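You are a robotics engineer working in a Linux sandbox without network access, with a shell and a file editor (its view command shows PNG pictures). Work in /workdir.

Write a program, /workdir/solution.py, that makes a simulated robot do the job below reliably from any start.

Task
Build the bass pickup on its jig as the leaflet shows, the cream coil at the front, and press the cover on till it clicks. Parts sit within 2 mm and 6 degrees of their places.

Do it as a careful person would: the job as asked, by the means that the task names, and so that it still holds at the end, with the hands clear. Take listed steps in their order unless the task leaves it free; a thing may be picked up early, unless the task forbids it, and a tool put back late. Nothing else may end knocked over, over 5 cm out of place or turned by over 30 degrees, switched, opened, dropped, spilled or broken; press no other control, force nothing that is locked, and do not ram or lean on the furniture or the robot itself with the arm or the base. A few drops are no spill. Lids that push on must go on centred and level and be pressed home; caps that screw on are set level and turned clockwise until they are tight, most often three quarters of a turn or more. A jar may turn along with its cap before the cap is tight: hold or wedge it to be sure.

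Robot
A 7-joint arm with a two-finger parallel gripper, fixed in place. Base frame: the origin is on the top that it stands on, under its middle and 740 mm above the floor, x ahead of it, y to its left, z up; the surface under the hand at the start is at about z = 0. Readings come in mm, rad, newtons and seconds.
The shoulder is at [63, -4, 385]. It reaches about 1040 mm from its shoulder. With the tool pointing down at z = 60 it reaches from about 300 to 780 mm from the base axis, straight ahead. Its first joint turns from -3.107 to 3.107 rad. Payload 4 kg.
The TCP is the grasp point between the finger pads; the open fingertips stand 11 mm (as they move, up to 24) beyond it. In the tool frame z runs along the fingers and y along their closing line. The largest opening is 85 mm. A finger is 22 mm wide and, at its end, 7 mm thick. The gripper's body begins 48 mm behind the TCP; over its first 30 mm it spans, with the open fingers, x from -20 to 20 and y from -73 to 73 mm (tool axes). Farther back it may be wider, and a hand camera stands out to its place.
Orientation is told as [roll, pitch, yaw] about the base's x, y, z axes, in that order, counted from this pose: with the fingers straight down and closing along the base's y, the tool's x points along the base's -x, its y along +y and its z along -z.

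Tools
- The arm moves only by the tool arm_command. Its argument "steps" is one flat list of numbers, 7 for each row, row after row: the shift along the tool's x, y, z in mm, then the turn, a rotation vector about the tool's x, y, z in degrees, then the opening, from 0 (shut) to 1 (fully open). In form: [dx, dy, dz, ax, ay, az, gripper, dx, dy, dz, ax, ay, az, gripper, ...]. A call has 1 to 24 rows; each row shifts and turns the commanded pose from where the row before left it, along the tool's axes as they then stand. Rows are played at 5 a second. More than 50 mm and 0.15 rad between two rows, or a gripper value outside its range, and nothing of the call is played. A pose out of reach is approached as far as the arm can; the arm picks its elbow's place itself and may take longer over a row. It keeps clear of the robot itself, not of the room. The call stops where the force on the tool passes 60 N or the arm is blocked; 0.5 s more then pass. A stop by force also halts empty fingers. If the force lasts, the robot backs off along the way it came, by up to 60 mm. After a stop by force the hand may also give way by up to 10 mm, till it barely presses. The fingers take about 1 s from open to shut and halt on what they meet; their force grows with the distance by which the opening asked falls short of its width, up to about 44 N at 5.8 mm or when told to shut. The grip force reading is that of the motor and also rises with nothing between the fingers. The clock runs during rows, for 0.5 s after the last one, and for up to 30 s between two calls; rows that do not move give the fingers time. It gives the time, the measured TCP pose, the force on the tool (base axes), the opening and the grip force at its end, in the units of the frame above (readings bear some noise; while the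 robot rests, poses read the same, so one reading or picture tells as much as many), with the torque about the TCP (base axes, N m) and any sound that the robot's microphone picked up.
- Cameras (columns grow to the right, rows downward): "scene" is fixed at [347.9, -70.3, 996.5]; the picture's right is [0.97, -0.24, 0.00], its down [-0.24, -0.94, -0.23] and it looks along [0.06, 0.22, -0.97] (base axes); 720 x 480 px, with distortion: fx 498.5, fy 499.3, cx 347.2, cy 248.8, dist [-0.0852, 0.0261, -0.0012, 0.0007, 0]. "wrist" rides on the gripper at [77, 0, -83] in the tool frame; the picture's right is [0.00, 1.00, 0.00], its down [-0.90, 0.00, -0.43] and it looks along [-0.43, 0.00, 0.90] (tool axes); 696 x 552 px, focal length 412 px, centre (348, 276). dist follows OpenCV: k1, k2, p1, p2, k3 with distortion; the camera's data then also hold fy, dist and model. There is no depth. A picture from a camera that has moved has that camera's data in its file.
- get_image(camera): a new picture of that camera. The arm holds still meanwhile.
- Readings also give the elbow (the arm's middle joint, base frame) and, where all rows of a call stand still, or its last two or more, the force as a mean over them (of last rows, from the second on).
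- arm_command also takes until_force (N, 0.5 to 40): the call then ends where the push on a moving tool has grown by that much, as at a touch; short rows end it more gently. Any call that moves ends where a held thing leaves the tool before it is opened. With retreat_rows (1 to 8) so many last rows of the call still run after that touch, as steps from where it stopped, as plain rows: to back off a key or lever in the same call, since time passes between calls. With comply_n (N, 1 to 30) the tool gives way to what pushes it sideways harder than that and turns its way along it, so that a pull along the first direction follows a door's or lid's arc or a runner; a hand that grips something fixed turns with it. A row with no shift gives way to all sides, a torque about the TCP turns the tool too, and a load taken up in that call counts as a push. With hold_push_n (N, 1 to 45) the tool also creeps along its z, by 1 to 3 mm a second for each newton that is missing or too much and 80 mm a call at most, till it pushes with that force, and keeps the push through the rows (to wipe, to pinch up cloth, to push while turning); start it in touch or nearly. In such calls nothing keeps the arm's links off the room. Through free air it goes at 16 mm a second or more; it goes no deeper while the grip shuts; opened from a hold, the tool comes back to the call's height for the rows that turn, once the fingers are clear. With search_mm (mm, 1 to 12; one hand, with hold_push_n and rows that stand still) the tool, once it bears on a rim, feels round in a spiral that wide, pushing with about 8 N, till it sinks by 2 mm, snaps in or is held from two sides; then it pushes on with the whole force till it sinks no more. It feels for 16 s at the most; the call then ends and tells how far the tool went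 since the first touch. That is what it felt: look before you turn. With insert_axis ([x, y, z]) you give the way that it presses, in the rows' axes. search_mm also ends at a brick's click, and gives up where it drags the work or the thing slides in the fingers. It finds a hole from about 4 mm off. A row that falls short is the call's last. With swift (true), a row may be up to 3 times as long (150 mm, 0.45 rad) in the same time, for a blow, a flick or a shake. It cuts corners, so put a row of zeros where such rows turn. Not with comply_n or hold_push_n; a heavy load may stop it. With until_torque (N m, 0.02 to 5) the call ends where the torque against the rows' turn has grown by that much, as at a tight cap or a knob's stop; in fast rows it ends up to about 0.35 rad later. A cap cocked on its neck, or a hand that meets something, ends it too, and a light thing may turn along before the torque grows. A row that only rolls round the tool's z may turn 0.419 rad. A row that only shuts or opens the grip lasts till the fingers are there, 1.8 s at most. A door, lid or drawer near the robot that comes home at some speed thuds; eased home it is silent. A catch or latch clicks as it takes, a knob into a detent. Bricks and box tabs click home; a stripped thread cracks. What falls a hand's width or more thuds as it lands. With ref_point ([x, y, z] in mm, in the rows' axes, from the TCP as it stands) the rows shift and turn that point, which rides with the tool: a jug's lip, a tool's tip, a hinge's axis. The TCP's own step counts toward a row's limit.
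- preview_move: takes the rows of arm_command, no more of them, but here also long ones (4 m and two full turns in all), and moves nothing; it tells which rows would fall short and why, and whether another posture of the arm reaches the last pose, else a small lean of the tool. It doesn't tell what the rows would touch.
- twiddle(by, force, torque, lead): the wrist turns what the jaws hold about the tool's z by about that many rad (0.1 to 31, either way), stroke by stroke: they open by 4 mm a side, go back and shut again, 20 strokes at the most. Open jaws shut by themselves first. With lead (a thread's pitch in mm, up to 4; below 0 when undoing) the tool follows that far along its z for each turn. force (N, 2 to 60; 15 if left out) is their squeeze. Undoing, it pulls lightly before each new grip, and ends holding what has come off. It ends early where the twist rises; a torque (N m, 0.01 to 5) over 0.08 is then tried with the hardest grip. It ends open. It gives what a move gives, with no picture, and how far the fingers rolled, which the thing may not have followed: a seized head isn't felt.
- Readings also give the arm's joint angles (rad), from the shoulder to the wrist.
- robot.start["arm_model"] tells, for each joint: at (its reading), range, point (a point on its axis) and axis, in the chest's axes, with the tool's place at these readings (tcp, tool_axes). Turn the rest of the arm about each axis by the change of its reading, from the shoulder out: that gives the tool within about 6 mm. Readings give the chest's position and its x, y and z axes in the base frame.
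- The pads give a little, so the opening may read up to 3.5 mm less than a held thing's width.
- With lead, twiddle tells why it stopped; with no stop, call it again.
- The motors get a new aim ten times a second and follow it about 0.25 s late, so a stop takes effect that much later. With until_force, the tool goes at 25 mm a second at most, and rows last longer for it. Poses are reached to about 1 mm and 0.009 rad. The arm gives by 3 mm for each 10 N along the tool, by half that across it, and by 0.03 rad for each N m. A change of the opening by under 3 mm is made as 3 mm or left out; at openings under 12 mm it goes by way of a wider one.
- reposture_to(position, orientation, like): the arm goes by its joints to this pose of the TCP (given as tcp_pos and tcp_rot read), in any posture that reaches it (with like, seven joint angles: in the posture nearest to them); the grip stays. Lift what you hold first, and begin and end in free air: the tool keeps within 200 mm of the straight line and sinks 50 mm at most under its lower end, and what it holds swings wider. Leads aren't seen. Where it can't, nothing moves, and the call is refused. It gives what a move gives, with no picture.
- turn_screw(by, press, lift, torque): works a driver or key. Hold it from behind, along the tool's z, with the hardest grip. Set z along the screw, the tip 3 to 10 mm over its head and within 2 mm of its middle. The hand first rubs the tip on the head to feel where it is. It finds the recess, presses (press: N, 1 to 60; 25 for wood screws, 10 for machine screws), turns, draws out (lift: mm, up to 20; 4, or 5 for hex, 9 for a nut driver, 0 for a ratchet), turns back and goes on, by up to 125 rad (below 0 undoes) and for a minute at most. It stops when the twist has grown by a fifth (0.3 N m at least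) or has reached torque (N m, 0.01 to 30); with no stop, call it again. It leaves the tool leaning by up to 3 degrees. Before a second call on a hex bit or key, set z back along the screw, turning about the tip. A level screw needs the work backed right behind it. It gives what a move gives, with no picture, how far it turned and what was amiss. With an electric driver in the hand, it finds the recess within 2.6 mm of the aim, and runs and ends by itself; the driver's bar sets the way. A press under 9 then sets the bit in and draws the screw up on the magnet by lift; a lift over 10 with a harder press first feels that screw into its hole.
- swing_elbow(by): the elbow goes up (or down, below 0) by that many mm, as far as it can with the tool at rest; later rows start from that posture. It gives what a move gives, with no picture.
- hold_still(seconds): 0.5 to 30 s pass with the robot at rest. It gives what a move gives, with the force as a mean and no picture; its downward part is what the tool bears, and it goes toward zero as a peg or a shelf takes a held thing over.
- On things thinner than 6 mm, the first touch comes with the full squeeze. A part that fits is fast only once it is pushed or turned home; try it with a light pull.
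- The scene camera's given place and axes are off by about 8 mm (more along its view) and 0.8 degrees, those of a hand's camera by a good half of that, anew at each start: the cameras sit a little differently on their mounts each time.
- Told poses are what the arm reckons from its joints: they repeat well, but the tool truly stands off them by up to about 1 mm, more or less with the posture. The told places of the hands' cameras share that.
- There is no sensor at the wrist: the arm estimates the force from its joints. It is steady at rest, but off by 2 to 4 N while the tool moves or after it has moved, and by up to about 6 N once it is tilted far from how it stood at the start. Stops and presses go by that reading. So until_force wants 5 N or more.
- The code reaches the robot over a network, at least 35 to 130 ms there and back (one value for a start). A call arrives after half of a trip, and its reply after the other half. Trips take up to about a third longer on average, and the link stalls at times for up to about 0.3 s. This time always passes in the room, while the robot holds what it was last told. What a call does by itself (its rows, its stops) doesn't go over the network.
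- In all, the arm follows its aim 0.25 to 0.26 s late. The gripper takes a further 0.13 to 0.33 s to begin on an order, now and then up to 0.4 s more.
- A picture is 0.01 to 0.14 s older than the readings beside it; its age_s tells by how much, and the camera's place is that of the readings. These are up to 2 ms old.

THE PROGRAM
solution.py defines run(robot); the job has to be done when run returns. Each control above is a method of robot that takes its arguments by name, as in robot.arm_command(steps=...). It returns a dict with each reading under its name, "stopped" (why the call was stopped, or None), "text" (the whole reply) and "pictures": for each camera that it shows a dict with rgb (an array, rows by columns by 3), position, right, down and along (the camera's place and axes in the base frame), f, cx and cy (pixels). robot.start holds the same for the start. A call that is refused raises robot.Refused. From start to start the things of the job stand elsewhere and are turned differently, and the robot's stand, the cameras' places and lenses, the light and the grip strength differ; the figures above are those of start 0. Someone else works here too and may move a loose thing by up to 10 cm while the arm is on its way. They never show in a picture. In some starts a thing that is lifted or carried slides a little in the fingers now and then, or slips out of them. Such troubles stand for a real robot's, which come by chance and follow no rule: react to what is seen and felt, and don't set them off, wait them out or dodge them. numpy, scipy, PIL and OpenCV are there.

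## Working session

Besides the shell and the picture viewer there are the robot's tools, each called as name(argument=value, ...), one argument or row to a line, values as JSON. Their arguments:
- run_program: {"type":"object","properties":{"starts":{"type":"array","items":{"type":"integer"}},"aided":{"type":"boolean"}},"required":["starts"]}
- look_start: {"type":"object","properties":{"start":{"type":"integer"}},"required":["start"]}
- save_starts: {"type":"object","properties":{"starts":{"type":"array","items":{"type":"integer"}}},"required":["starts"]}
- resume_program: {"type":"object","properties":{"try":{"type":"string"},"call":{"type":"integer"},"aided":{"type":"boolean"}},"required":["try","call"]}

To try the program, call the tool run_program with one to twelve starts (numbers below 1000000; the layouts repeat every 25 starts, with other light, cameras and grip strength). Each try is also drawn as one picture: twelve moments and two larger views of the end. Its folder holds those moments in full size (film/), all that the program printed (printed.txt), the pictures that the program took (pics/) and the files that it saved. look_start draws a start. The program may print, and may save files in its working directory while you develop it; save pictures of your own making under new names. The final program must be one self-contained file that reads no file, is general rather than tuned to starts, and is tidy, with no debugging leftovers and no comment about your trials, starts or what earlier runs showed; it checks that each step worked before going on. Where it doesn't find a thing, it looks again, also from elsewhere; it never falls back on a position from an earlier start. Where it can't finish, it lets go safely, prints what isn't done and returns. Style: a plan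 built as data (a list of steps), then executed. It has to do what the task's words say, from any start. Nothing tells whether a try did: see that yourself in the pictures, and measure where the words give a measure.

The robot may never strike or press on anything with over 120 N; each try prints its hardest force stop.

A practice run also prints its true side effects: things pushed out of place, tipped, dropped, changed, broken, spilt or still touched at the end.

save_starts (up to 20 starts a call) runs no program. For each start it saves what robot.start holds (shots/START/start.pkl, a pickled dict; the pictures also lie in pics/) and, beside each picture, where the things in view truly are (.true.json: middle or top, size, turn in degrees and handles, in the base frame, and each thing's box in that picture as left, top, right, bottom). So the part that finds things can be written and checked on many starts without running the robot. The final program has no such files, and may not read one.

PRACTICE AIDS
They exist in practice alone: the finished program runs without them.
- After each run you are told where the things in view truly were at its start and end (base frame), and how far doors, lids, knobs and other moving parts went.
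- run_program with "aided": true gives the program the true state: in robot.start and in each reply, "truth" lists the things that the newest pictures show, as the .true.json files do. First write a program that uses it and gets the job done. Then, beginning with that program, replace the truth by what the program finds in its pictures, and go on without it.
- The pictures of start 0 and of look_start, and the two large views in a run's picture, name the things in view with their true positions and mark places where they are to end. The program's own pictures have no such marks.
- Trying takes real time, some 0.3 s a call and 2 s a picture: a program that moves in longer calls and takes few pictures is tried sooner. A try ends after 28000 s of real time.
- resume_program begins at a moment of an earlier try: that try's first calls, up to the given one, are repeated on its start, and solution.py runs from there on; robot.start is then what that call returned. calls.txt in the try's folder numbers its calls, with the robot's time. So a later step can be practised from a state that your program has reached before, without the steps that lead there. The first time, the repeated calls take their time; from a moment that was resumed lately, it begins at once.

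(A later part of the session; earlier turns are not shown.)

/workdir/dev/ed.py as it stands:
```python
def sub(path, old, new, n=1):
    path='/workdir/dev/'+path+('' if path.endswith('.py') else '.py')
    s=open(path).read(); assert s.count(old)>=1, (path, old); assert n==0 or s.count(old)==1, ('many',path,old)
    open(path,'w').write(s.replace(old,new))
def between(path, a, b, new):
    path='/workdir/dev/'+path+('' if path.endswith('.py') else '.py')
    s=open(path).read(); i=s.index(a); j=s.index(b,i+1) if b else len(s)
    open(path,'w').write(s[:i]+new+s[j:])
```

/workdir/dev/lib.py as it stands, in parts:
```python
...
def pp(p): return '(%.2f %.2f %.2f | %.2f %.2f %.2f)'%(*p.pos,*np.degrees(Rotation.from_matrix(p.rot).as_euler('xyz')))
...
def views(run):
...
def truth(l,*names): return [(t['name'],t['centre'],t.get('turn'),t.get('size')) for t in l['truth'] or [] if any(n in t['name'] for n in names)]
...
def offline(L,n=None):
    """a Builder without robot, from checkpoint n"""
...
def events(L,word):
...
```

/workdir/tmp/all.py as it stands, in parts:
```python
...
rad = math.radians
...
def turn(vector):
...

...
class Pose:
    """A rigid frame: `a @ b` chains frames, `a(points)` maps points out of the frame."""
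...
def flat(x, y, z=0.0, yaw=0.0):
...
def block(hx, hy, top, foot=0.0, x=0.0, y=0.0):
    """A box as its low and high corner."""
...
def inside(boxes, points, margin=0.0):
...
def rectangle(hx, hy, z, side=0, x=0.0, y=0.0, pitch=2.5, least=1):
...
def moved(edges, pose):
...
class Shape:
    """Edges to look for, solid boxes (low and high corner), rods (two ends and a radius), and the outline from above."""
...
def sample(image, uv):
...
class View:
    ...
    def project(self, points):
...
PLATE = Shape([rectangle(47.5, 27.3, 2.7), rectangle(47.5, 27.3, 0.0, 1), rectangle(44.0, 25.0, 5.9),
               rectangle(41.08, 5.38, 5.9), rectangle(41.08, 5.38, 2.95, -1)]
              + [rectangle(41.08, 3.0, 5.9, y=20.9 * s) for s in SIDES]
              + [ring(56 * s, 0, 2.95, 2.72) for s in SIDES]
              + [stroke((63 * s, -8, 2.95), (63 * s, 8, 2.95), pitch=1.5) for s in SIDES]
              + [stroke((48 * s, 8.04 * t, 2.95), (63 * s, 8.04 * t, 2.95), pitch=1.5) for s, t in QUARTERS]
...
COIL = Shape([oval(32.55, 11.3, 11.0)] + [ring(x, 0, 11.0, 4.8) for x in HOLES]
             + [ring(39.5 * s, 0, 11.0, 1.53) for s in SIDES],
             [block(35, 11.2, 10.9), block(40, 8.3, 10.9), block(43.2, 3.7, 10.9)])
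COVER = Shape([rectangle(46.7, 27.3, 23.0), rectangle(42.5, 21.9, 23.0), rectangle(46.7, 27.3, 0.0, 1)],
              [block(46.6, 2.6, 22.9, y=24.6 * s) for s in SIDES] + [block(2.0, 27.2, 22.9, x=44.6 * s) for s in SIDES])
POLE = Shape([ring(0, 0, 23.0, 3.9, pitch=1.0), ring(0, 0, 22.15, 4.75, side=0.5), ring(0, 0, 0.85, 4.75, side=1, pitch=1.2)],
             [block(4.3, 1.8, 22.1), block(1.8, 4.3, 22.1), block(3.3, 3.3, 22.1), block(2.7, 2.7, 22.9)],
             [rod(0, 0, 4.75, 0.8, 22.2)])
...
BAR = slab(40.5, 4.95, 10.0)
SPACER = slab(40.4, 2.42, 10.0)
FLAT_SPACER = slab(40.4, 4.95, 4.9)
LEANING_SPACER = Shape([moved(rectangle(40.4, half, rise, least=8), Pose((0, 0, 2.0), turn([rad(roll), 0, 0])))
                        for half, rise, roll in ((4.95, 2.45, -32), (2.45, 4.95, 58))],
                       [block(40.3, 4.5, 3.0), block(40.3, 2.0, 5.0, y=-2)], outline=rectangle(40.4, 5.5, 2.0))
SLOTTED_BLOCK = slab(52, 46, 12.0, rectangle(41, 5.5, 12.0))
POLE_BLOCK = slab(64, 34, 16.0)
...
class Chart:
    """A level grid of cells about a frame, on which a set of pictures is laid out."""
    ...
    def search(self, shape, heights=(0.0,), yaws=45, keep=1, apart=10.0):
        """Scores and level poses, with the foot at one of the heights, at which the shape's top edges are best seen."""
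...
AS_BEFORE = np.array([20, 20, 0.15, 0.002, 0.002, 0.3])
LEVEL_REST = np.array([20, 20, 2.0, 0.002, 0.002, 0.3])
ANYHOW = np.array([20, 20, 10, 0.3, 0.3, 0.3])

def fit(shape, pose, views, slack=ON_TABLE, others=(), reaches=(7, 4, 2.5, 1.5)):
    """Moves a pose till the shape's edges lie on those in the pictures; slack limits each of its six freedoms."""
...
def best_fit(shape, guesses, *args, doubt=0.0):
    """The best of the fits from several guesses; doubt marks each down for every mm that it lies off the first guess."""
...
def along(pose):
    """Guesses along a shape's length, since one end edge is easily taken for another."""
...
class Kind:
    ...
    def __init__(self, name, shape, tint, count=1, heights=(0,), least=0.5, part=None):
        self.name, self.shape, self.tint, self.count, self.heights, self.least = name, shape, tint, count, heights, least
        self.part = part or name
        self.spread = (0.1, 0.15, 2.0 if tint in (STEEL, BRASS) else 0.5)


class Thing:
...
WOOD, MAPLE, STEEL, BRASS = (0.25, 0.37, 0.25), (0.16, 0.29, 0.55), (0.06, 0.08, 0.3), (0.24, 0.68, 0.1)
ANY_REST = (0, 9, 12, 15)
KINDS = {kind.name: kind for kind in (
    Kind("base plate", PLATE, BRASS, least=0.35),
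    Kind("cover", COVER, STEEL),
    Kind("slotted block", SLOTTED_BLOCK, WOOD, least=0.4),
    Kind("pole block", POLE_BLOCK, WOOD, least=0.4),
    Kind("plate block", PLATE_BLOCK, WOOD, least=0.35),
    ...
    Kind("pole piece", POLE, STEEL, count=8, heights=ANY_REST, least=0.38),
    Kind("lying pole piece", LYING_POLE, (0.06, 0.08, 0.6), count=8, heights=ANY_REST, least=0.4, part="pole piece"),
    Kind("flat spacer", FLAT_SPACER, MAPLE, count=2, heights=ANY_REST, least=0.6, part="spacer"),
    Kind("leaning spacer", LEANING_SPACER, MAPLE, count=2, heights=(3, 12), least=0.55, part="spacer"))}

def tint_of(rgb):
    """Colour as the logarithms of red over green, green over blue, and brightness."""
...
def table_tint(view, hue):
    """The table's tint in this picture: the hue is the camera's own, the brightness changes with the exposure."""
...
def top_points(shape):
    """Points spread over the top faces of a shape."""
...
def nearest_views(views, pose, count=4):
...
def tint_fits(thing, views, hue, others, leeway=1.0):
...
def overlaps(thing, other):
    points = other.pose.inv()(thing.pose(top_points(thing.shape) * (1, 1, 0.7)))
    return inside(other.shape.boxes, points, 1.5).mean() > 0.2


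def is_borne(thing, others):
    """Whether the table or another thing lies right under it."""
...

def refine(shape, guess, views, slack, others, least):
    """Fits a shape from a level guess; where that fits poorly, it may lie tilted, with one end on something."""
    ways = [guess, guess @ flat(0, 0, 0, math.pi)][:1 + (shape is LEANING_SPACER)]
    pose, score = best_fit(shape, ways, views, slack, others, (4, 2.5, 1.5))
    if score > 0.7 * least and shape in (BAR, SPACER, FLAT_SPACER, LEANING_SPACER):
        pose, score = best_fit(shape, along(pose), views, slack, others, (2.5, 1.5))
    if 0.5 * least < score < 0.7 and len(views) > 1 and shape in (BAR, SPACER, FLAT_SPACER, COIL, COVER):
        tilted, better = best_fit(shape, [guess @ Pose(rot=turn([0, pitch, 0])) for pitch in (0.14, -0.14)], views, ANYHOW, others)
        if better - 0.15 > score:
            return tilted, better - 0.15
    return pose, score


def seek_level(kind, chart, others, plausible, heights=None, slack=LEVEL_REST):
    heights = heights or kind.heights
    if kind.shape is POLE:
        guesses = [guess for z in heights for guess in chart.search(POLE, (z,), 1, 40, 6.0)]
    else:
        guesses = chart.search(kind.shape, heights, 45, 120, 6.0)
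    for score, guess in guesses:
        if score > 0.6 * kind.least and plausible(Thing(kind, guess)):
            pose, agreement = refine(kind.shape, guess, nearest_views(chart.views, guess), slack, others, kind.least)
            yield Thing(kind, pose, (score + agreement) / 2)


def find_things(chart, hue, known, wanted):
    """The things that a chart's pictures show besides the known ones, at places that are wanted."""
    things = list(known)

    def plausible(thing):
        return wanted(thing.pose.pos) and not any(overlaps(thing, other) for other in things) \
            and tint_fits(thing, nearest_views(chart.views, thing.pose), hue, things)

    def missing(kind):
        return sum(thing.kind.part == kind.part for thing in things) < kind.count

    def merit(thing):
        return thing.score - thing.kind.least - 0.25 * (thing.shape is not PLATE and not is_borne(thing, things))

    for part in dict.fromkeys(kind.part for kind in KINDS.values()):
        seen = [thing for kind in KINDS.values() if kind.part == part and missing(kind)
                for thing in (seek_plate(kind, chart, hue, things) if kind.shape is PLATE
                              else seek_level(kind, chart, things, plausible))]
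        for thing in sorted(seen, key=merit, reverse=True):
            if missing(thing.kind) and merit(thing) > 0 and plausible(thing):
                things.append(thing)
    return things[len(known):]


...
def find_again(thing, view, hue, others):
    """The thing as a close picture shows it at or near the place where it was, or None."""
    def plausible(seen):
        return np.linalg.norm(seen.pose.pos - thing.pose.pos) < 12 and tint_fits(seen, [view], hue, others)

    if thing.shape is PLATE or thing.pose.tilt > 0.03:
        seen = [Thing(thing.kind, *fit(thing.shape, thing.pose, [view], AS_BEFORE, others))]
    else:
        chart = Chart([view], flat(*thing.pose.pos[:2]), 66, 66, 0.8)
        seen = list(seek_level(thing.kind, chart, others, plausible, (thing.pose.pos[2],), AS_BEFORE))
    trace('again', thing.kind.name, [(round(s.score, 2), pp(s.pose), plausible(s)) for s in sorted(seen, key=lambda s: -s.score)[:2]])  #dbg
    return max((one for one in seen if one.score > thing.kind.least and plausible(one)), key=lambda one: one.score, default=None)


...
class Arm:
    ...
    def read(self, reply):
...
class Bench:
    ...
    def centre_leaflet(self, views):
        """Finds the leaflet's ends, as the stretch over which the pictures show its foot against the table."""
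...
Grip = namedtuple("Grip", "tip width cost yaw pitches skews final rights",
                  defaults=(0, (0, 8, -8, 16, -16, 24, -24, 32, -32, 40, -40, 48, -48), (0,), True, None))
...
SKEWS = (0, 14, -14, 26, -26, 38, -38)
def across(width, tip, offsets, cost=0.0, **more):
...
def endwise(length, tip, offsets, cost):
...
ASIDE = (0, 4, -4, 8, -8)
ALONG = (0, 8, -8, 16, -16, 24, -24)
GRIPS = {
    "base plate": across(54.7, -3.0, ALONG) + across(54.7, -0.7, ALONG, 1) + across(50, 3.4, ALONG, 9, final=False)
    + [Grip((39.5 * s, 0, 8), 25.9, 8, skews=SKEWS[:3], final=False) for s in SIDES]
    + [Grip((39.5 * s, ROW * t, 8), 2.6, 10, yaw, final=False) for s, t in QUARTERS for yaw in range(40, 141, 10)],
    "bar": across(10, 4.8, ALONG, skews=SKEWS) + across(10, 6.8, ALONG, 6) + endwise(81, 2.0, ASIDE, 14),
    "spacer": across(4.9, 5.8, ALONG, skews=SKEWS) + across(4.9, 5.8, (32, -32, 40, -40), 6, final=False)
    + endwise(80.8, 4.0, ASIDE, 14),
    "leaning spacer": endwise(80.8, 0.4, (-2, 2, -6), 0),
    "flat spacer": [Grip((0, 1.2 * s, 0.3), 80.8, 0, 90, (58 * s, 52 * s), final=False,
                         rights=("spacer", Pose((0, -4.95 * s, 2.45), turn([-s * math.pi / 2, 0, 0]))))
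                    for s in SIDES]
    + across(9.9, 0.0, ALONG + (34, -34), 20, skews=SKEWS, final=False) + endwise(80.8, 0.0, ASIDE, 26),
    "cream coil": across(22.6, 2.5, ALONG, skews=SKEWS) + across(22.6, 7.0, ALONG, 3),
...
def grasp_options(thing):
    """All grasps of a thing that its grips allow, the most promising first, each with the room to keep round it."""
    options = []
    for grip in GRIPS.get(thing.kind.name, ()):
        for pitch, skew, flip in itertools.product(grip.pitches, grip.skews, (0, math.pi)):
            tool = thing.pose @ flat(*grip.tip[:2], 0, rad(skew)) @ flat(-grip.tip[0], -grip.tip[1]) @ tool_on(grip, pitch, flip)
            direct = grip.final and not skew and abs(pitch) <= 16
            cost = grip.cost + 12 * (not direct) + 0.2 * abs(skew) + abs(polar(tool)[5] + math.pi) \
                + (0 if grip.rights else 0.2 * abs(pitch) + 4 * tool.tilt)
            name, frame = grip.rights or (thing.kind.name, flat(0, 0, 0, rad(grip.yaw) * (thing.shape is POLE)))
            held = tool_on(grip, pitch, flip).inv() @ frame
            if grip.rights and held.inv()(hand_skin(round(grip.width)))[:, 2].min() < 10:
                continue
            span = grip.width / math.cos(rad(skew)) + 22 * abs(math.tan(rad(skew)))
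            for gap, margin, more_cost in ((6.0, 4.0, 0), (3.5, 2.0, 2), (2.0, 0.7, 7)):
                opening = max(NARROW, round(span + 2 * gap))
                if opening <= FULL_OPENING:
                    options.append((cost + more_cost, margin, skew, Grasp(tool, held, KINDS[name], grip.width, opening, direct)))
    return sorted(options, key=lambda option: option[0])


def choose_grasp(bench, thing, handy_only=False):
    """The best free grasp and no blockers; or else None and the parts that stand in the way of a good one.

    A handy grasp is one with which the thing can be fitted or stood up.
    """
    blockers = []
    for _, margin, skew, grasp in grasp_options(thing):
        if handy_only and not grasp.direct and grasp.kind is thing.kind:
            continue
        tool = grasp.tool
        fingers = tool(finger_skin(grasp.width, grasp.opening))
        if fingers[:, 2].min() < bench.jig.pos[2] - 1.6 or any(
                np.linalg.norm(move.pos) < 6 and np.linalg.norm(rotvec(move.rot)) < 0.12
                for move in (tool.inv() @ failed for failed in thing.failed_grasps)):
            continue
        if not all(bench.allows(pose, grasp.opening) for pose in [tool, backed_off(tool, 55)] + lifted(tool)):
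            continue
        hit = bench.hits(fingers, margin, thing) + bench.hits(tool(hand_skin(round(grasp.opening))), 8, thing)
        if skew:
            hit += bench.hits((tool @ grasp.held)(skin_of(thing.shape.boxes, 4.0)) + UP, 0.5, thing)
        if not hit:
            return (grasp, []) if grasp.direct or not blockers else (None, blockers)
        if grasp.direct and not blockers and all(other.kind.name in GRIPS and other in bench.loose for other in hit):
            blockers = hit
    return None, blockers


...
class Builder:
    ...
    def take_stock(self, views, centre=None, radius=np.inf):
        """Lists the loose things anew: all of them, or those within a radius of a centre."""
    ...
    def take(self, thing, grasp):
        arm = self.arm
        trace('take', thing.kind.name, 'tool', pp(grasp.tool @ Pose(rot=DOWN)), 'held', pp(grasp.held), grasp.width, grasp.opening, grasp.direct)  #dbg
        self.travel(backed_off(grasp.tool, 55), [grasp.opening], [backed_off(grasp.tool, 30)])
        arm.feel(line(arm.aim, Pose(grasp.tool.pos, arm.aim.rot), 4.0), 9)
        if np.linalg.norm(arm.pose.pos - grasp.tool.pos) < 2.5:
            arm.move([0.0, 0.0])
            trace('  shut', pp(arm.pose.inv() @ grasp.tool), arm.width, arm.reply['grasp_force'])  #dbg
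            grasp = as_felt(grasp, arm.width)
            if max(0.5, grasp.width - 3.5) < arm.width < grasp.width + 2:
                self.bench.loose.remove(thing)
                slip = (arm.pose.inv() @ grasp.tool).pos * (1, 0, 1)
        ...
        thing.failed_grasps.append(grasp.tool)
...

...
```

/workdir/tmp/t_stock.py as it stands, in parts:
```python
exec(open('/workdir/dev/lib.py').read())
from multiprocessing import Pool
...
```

View /workdir/tmp/a.png

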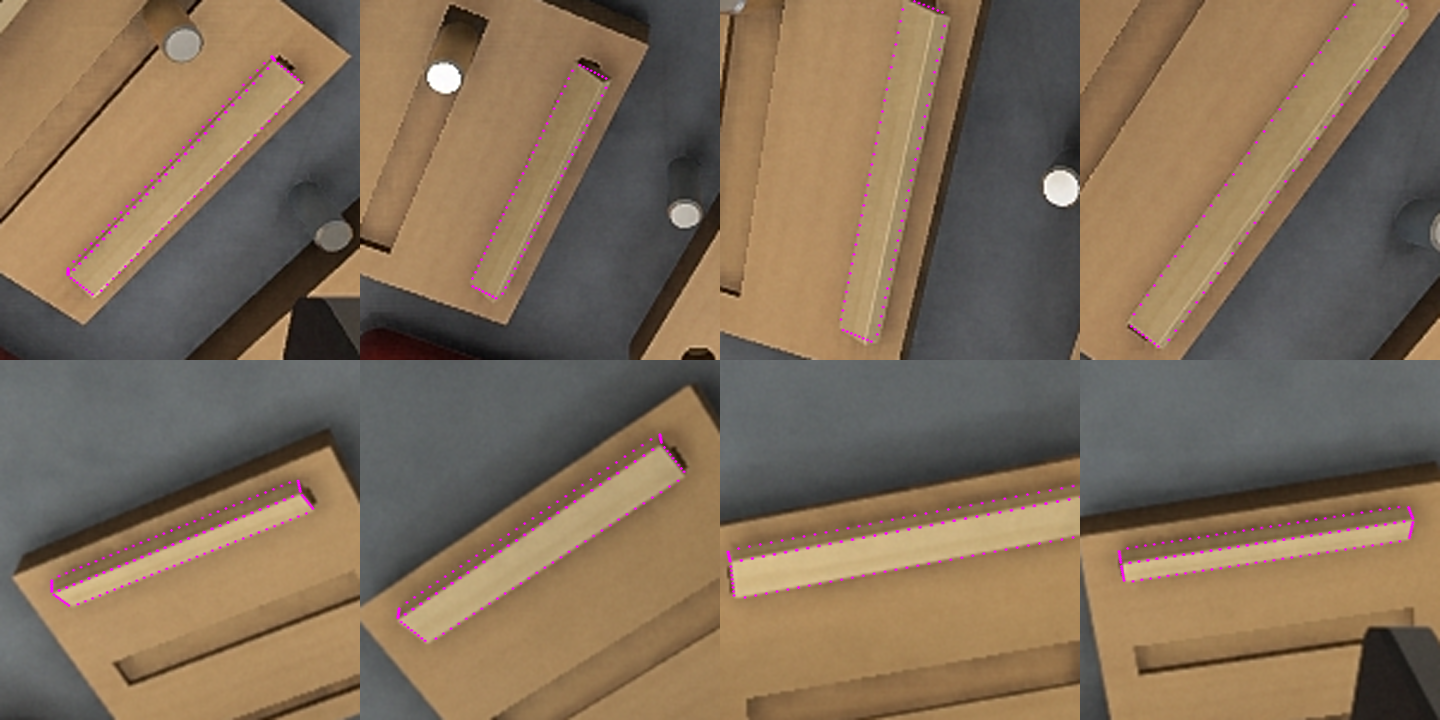

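```bash
cd /workdir && cat > tmp/e.py <<'E'
exec(open('/workdir/dev/ed.py').read())
sub('find','''    ways = [guess, guess @ flat(0, 0, 0, math.pi)][:1 + (shape is LEANING_SPACER)]
    pose''','''    ways = [guess]
    if shape is LEANING_SPACER:
        ways, slack = [guess @ flat(0, y, 0, yaw) for y in (0, 1.5, -1.5) for yaw in (0, math.pi)], slack + (0, 0, 0, 0.05, 0, 0)
    pose''')
sub('find','chart.search(kind.shape, heights, 45, 120, 6.0)','chart.search(kind.shape, heights, 45, 200, 3.0 if kind.part == "spacer" else 6.0)')
sub('find','heights=(3, 12), least=0.55','heights=(0, 12), least=0.47')
sub('find','heights=ANY_REST, least=0.6, part="spacer"','heights=ANY_REST, least=0.52, part="spacer"')
sub('find','thing.shape is PLATE or thing.pose.tilt > 0.03','thing.shape in (PLATE, LEANING_SPACER) or thing.pose.tilt > 0.03')
sub('find','''        seen = [Thing(thing.kind, *fit(thing.shape, thing.pose, [view], AS_BEFORE, others))]''','''        seen = [Thing(thing.kind, *best_fit(thing.shape, along(thing.pose), [view], AS_BEFORE, others, doubt=0.01))]''')
sub('find','''            yield Thing(kind, pose, (score + agreement) / 2)''','''            yield Thing(kind, flat(*pose.pos, pose.yaw) if kind.shape is LEANING_SPACER else pose, (score + agreement) / 2)''') if False else None
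sub('grasp','''    for grip in GRIPS.get(thing.kind.name, ()):
        for pitch, skew, flip in itertools.product(grip.pitches, grip.skews, (0, math.pi)):
            tool = thing.pose @''','''    for grip in GRIPS.get(thing.kind.name, ()):
        for pitch, skew, flip in itertools.product(grip.pitches, grip.skews, (0, math.pi)):
            tool = thing.pose @''')
E
python tmp/e.py; cat > tmp/t2.py <<'E'
exec(open('/workdir/dev/lib.py').read())
def rep(b,part):
    for t in b.bench.loose:
        if t.kind.part==part and t.score<1:
            g,bl=choose_grasp(b.bench,t); print('  ',t.kind.name,'%.2f'%t.score,pp(t.pose),g and (g.width,g.opening,g.kind.name,round(math.degrees(g.tool.tilt))),[x.kind.name for x in bl])
trace=lambda *a:None
for run,pics,c,part in (('023_start29',(36,40),(545,-138,0),'spacer'),('023_start29',(68,72),(545,-138,0),'spacer'),('023_start29',(86,90),(545,-138,0),'spacer'),('023_start25',(45,49),(131,372,0),'spacer'),('023_start25',(52,56),(131,372,0),'spacer')):
    V,L=views(run); b,step,s=offline(L); b.bench.centre_leaflet(V[:19])
    t0=time.time(); b.take_stock(V[pics[0]:pics[1]],np.array(c,float),150); print(run,'%.0fs'%(time.time()-t0),[t[1] for t in truth(L[pics[0]+1],'spacer')]); rep(b,part)
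E
python tmp/t2.py;  OMP_NUM_THREADS=1 python tmp/t_stock.py 022 021 023 | sed "s/'FALSE tray[^']*'//"
```

```text
023_start29 11s [[543.0, -139.0, 14.0], [593.0, -90.0, 14.0]]
   spacer 0.90 (592.80 -89.58 8.89 | 0.00 -0.05 -44.78) (4.9, 12.5, 'spacer', 0) []
023_start29 10s [[543.0, -139.0, 14.0], [622.0, -327.0, 34.0]]
023_start29 10s [[546.0, -138.0, 14.0], [622.0, -327.0, 34.0]]
   leaning spacer 0.73 (546.51 -137.63 11.76 | 10.99 -0.03 -44.86) None []
   spacer 0.50 (545.49 -137.73 15.02 | -0.04 -0.00 -44.86) (4.9, 12.5, 'spacer', 0) []
023_start25 7s [[148.0, 260.0, 3.0], [133.0, 372.0, 14.0]]
   flat spacer 0.91 (147.63 259.49 1.54 | -0.02 0.00 16.18) (9.9, 22, 'flat spacer', 16) []
   spacer 0.63 (131.88 372.81 8.93 | 0.00 0.01 8.12) (4.9, 12.5, 'spacer', 8) []
023_start25 8s [[148.0, 259.0, 3.0], [133.0, 370.0, 14.0]]
   flat spacer 0.89 (147.57 259.36 1.55 | -0.02 0.02 14.05) (9.9, 17, 'flat spacer', 16) []
   spacer 0.63 (132.46 370.52 8.64 | 0.00 0.01 8.18) None []
/022_start1 40s []
022_start11 40s []
022_start15 42s []
022_start16 44s []
022_start17 42s []
022_start18 34s []
022_start19 40s []
022_start20 45s []
022_start21 40s []
022_start22 40s []
022_start23 36s []
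/022_start5 33s []
/021_start9 40s []
023_start25 34s []
023_start27 38s ['MISS pole piece [-229.  -68.    5.]', , 'FALSE pole piece 0.44 [165. 151.  11.]']
023_start29 40s ['MISS black coil [ 51. 134.   6.]', ]
023_start31 33s ['MISS plate block [ 119. -143.    9.]', 'FALSE plate block 0.46 [-337.  -79.    2.]', ]
023_start35 39s []
023_start49 36s ['MISS pole piece [-259.  149.   12.]', , 'FALSE pole piece 0.48 [-262. -170.   14.]']
```

```bash
cd /workdir && cat > tmp/t2.py <<'E'
exec(open('/workdir/dev/lib.py').read())
trace=lambda *a:None
def cands(run,pics,c,kinds,r=12):
    V,L=views(run); b,step,s=offline(L); b.bench.centre_leaflet(V[:19]); c=np.array(c,float)
    if len(c)==2: c=b.bench.jig((*c,0))
    n=next(p for p,_,_ in events(L,'jig'))+1
    vs=V[pics[0]:pics[1]] if pics else V[n-12:n]
    oth=b.bench.fixed+b.bench.built+[t for t in b.bench.loose if t.kind.name not in GRIPS]
    ch=Chart(vs,flat(*c[:2],0,b.bench.jig.yaw),90,90,1.5); print(run)
    for k in kinds:
        for t in sorted(seek_level(KINDS[k],ch,oth,lambda t:np.linalg.norm((t.pose.pos-c)[:2])<r),key=lambda t:-t.score)[:3]:
            nv=nearest_views(vs,t.pose); pts=t.pose(top_points(t.shape))
            ti=np.median(np.vstack([tint_of(sample(v.image,v.project(pts)[None]))[0]-table_tint(v,b.bench.hue) for v in nv]),0)
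            print('  ',k,'%.2f'%t.score,pp(t.pose),len(nv),tint_fits(t,nv,b.bench.hue,oth),ti,is_borne(t,oth),[o.kind.name for o in oth if overlaps(t,o)])
SP=('spacer','flat spacer','leaning spacer')
cands('023_start29',(36,40),(545,-138,0),SP)
cands('023_start25',(45,49),(131,372,0),SP)
cands('023_start49',None,(-259,149),('pole piece',))
cands('023_start27',None,(-229,-68),('lying pole piece',))
E
python tmp/t2.py
```

```text
023_start29
   spacer 0.53 (538.03 -143.85 4.67 | 0.00 0.00 -44.84) 4 False [0.25 0.33 0.12] True ['slotted block']
   spacer 0.49 (542.36 -139.82 6.72 | -0.01 -0.03 -44.68) 4 True [0.17 0.34 0.41] True ['slotted block']
   flat spacer 0.60 (543.43 -138.75 9.98 | -0.00 -0.01 -44.87) 4 True [0.18 0.36 0.38] True ['slotted block']
   flat spacer 0.55 (543.07 -138.37 9.79 | -0.00 -0.01 -44.92) 4 True [0.18 0.35 0.37] True ['slotted block']
   flat spacer 0.45 (539.35 -142.31 7.34 | -0.00 0.01 -44.78) 4 True [0.18 0.34 0.23] True ['slotted block']
   leaning spacer 0.64 (531.23 -133.69 0.04 | 0.01 -0.00 135.30) 4 False [0.18 0.35 0.28] True ['slotted block']
   leaning spacer 0.63 (533.57 -136.00 0.00 | 0.00 -0.00 135.30) 4 False [0.18 0.35 0.29] True ['slotted block']
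   leaning spacer 0.63 (545.12 -137.14 6.95 | 0.66 -0.01 135.22) 4 True [0.19 0.36 0.26] True ['slotted block']
023_start25
   spacer 0.63 (131.88 372.81 8.93 | 0.00 0.01 8.12) 4 True [0.15 0.29 0.52] True []
   spacer 0.61 (131.77 377.64 9.05 | 0.00 -0.01 8.11) 4 False [0.23 0.37 0.01] True []
   flat spacer 0.66 (131.87 372.87 12.67 | 25.19 0.30 8.08) 4 True [0.15 0.3  0.51] True ['slotted block']
   flat spacer 0.58 (131.52 380.23 14.05 | -0.01 -0.00 8.16) 4 False [0.25 0.36 0.03] True []
   flat spacer 0.54 (120.93 368.57 8.29 | -0.01 0.02 8.17) 4 True [0.16 0.3  0.49] True ['slotted block']
   leaning spacer 0.69 (122.36 378.66 6.42 | -1.99 0.00 -171.85) 4 False [0.25 0.35 0.08] True ['slotted block']
   leaning spacer 0.36 (132.50 370.50 0.00 | 0.00 0.00 8.14) 4 False [0.17 0.32 0.37] True ['slotted block']
   leaning spacer 0.35 (122.01 368.98 0.00 | 0.00 0.00 8.14) 4 False [0.18 0.33 0.3 ] True ['slotted block']
023_start49
   pole piece 0.74 (524.62 13.13 -0.00 | -0.00 0.00 -45.05) 3 False [0.15 0.2  0.17] True []
   pole piece 0.38 (528.88 11.58 11.21 | -0.00 0.00 -45.05) 3 True [-0.01 -0.01 -0.01] False []
   pole piece 0.36 (530.18 11.08 14.43 | -0.00 0.00 -45.05) 3 True [-0.01 -0.01 -0.01] False []
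023_start27
   lying pole piece 0.55 (164.01 -291.69 1.41 | -0.00 0.00 -91.61) 4 False [0.09 0.1  0.07] True []
```

```bash
cd /workdir && cat > tmp/e.py <<'E'
exec(open('/workdir/dev/ed.py').read())
between('find','def refine','def find_things','''def refine(shape, guess, views, slack, others, least):
    """Fits a shape from a level guess; where that fits poorly, it may lie tilted, with one end on something."""
    if shape is LEANING_SPACER:
        ways = [guess @ flat(0, y, 0, yaw) for y in (0, 2, -2) for yaw in (0, math.pi)]
        guess, slack = best_fit(shape, ways, views, slack + ROLLING, others, (4, 2.5))[0], slack + ROLLING
    pose, score = fit(shape, guess, views, slack, others, (4, 2.5, 1.5))
    if score > 0.7 * least and shape in (BAR, SPACER, FLAT_SPACER, LEANING_SPACER):
        pose, score = best_fit(shape, along(pose), views, slack, others, (2.5, 1.5))
    if 0.5 * least < score < 0.7 and len(views) > 1 and shape in (BAR, SPACER, FLAT_SPACER, COIL, COVER):
        tilted, better = best_fit(shape, [guess @ Pose(rot=turn([0, pitch, 0])) for pitch in (0.14, -0.14)], views, PROPPED, others)
        if better - 0.15 > score:
            return tilted, better - 0.15
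    return flat(*pose.pos, pose.yaw), score


def seek_level(kind, chart, others, plausible, heights=None, slack=LEVEL_REST):
    heights = heights or kind.heights
    if kind.shape is POLE:
        guesses = [guess for z in heights for guess in chart.search(POLE, (z,), 1, 40, 6.0)]
    else:
        guesses = chart.search(kind.shape, heights, 45, 200, 3.0 if kind.part == "spacer" else 6.0)
    for score, guess in guesses:
        if score > 0.6 * kind.least and plausible(Thing(kind, guess)):
            pose, agreement = refine(kind.shape, guess, nearest_views(chart.views, guess), slack, others, kind.least)
            yield Thing(kind, pose, (score + agreement) / 2)


''')
sub('fit','ANYHOW = ','ROLLING = np.array([0, 0, 0, 0.15, 0, 0])\nPROPPED = np.array([20, 20, 10, 0.06, 0.3, 0.3])\nANYHOW = ')
sub('find','thing.shape in (PLATE, LEANING_SPACER) or','thing.shape is PLATE or')
sub('find','''        self.spread = (0.1, 0.15, 2.0 if tint in (STEEL, BRASS) else 0.5)
''','''        self.toppled = part is not None
        self.spread = {STEEL: (0.15, 0.22, 2.0), BRASS: (0.1, 0.15, 2.0)}.get(tint, (0.1, 0.15, 0.5))
''')
sub('find','LYING_POLE, (0.06, 0.08, 0.6), count=8, heights=ANY_REST, least=0.4','LYING_POLE, STEEL, count=8, heights=ANY_REST, least=0.42')
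sub('find','heights=(0, 12), least=0.47','heights=(12,), least=0.5')
sub('find','heights=ANY_REST, least=0.52, part="spacer"','heights=(0, 12, 15), least=0.52, part="spacer"')
sub('find','''    return inside(other.shape.boxes, points, 1.5).mean() > 0.2''','''    return inside(other.shape.boxes, points, np.array([1.5, 1.5, 8 if thing.kind.part == other.kind.part else -0.5])).mean() > 0.2''')
between('shapes','LEANING_SPACER =','SLOTTED_BLOCK','''LEANING_SPACER = Shape([moved(rectangle(40.4, half, rise, least=8), Pose((0, 0, 2.3), turn([rad(roll), 0, 0])))
                        for half, rise, roll in ((4.95, 2.45, -28), (2.45, 4.95, 62), (2.45, 4.95, -118))],
                       [block(40.3, 3.5, 3.0), block(40.3, 1.5, 5.0, y=-2)], outline=rectangle(40.4, 5.5, 2.0))
''')
sub('grasp','"leaning spacer": endwise(80.8, 0.4, (-2, 2, -6), 0),','"leaning spacer": endwise(80.8, -1.0, ASIDE, 0),')
sub('grasp','Grip((0, 1.2 * s, 0.3), 80.8','Grip((0, 1.2 * s, -0.5), 80.8')
sub('grasp','across(9.9, 0.0, ALONG + (34, -34), 20, skews=SKEWS, final=False) + endwise(80.8, 0.0, ASIDE, 26),','endwise(80.8, -1.0, ASIDE, 16) + across(9.9, -1.0, ALONG + (34, -34), 26, skews=SKEWS, final=False),')
sub('grasp','''        if fingers[:, 2].min() < bench.jig.pos[2] - 1.6 or any(''','''        if thing.kind.toppled:
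            fingers[:, 2] = np.maximum(fingers[:, 2], thing.pose.pos[2] + margin + 2.5)
        if fingers[:, 2].min() < bench.jig.pos[2] - 1.6 or any(''')
sub('grasp','''    A handy grasp is one with which the thing can be fitted or stood up.''','''    A handy grasp is one with which the thing can be fitted or stood up. For a toppled thing, the fingertips may touch
    what it lies on.''')
sub('job','grasp.tool.pos) < 2.5:','grasp.tool.pos) < (4.5 if thing.kind.toppled else 2.5):')
E
python tmp/e.py; cat > tmp/t3.py <<'E'
exec(open('/workdir/dev/lib.py').read())
def rep(b,part):
    for t in b.bench.loose:
        if t.kind.part==part and t.score<1:
            g,bl=choose_grasp(b.bench,t); print('  ',t.kind.name,'%.2f'%t.score,pp(t.pose),g and (g.width,g.opening,g.kind.name,round(math.degrees(g.tool.tilt))),[x.kind.name for x in bl])
trace=lambda *a:None
for run,pics,c,part in (('023_start29',(36,40),(545,-138,0),'spacer'),('023_start29',(68,72),(545,-138,0),'spacer'),('023_start29',(86,90),(545,-138,0),'spacer'),('023_start25',(45,49),(131,372,0),'spacer'),('023_start25',(52,56),(131,372,0),'spacer')):
    V,L=views(run); b,step,s=offline(L); b.bench.centre_leaflet(V[:19])
    t0=time.time(); b.take_stock(V[pics[0]:pics[1]],np.array(c,float),150); print(run,'%.0fs'%(time.time()-t0),[t[1] for t in truth(L[pics[0]+1],'spacer')]); rep(b,part)
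E
python tmp/t3.py;  OMP_NUM_THREADS=1 python tmp/t_stock.py 022 021 023 | sed "s/'FALSE tray[^']*'//"
```

```text
023_start29 11s [[543.0, -139.0, 14.0], [593.0, -90.0, 14.0]]
   spacer 0.90 (592.80 -89.58 8.89 | 0.00 0.00 -44.78) (4.9, 12.5, 'spacer', 0) []
   flat spacer 0.62 (543.43 -138.75 9.98 | 0.00 0.00 -44.87) (80.8, 85, 'flat spacer', 0) []
023_start29 9s [[543.0, -139.0, 14.0], [622.0, -327.0, 34.0]]
   leaning spacer 0.63 (543.52 -138.78 11.30 | 0.00 0.00 -44.69) (80.8, 85, 'leaning spacer', 0) []
023_start29 11s [[546.0, -138.0, 14.0], [622.0, -327.0, 34.0]]
   leaning spacer 0.75 (545.00 -139.14 12.25 | 0.00 0.00 135.11) (80.8, 85, 'leaning spacer', 0) []
023_start25 8s [[148.0, 260.0, 3.0], [133.0, 372.0, 14.0]]
   flat spacer 0.91 (147.63 259.49 1.54 | 0.00 0.00 16.18) (80.8, 85, 'flat spacer', 16) []
   leaning spacer 0.69 (131.93 371.71 12.58 | 0.00 0.00 -171.86) (80.8, 85, 'leaning spacer', 8) []
023_start25 8s [[148.0, 259.0, 3.0], [133.0, 370.0, 14.0]]
   flat spacer 0.89 (147.57 259.36 1.55 | 0.00 0.00 14.05) (80.8, 85, 'flat spacer', 16) []
   leaning spacer 0.69 (132.46 369.38 12.66 | 0.00 0.00 -171.87) (80.8, 85, 'leaning spacer', 8) []
/022_start1 38s []
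022_start11 40s []
022_start15 41s []
022_start16 42s []
022_start17 40s []
022_start18 40s []
022_start19 38s []
022_start20 44s []
022_start21 40s []
022_start22 42s []
022_start23 39s []
/022_start5 40s []
/021_start9 41s []
023_start25 35s []
023_start27 40s ['ok lying pole piece 0.54', ]
023_start29 45s ['MISS black coil [ 51. 134.   6.]', ]
023_start31 43s ['ok flat spacer 0.63', 'MISS plate block [ 119. -143.    9.]', 'FALSE plate block 0.52 [-171.  100.    1.]', ]
023_start35 46s []
023_start49 38s []
```

```bash
cd /workdir && ls && cat dev/mk.sh && wc -l dev/*.py && ls runs | tail -30
```

```text
__pycache__
dev
pics
runs
shots
solution.py
start0
tmp
#!/bin/bash
cd /workdir/dev; for n in $(cat ORDER) "$@"; do cat $n.py; done > ../solution.py; python -m py_compile ../solution.py && wc -l ../solution.py
   119 dev/arm.py
    40 dev/base.py
    93 dev/bench.py
    97 dev/core.py
   142 dev/core_old.py
    12 dev/e1.py
    28 dev/e2.py
    24 dev/e3.py
    27 dev/e4.py
    23 dev/e5.py
     8 dev/ed.py
   176 dev/find.py
    87 dev/fit.py
   155 dev/grasp.py
    20 dev/inj.py
   506 dev/job.py
   102 dev/kin.py
    66 dev/lib.py
    59 dev/meas.py
    13 dev/mont.py
    17 dev/rs.py
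    36 dev/s1.py
    55 dev/shapes.py
   152 dev/vis0.py
   156 dev/vis0_old.py
    67 dev/vis1.py
    16 dev/x1.py
  2296 total
020_start11
020_start15
020_start16
020_start17
020_start18
020_start19
020_start20
020_start21
020_start22
020_start5
020_start9
021_start9
022_start1
022_start11
022_start15
022_start16
022_start17
022_start18
022_start19
022_start20
022_start21
022_start22
022_start23
022_start5
023_start25
023_start27
023_start29
023_start31
023_start35
023_start49
```

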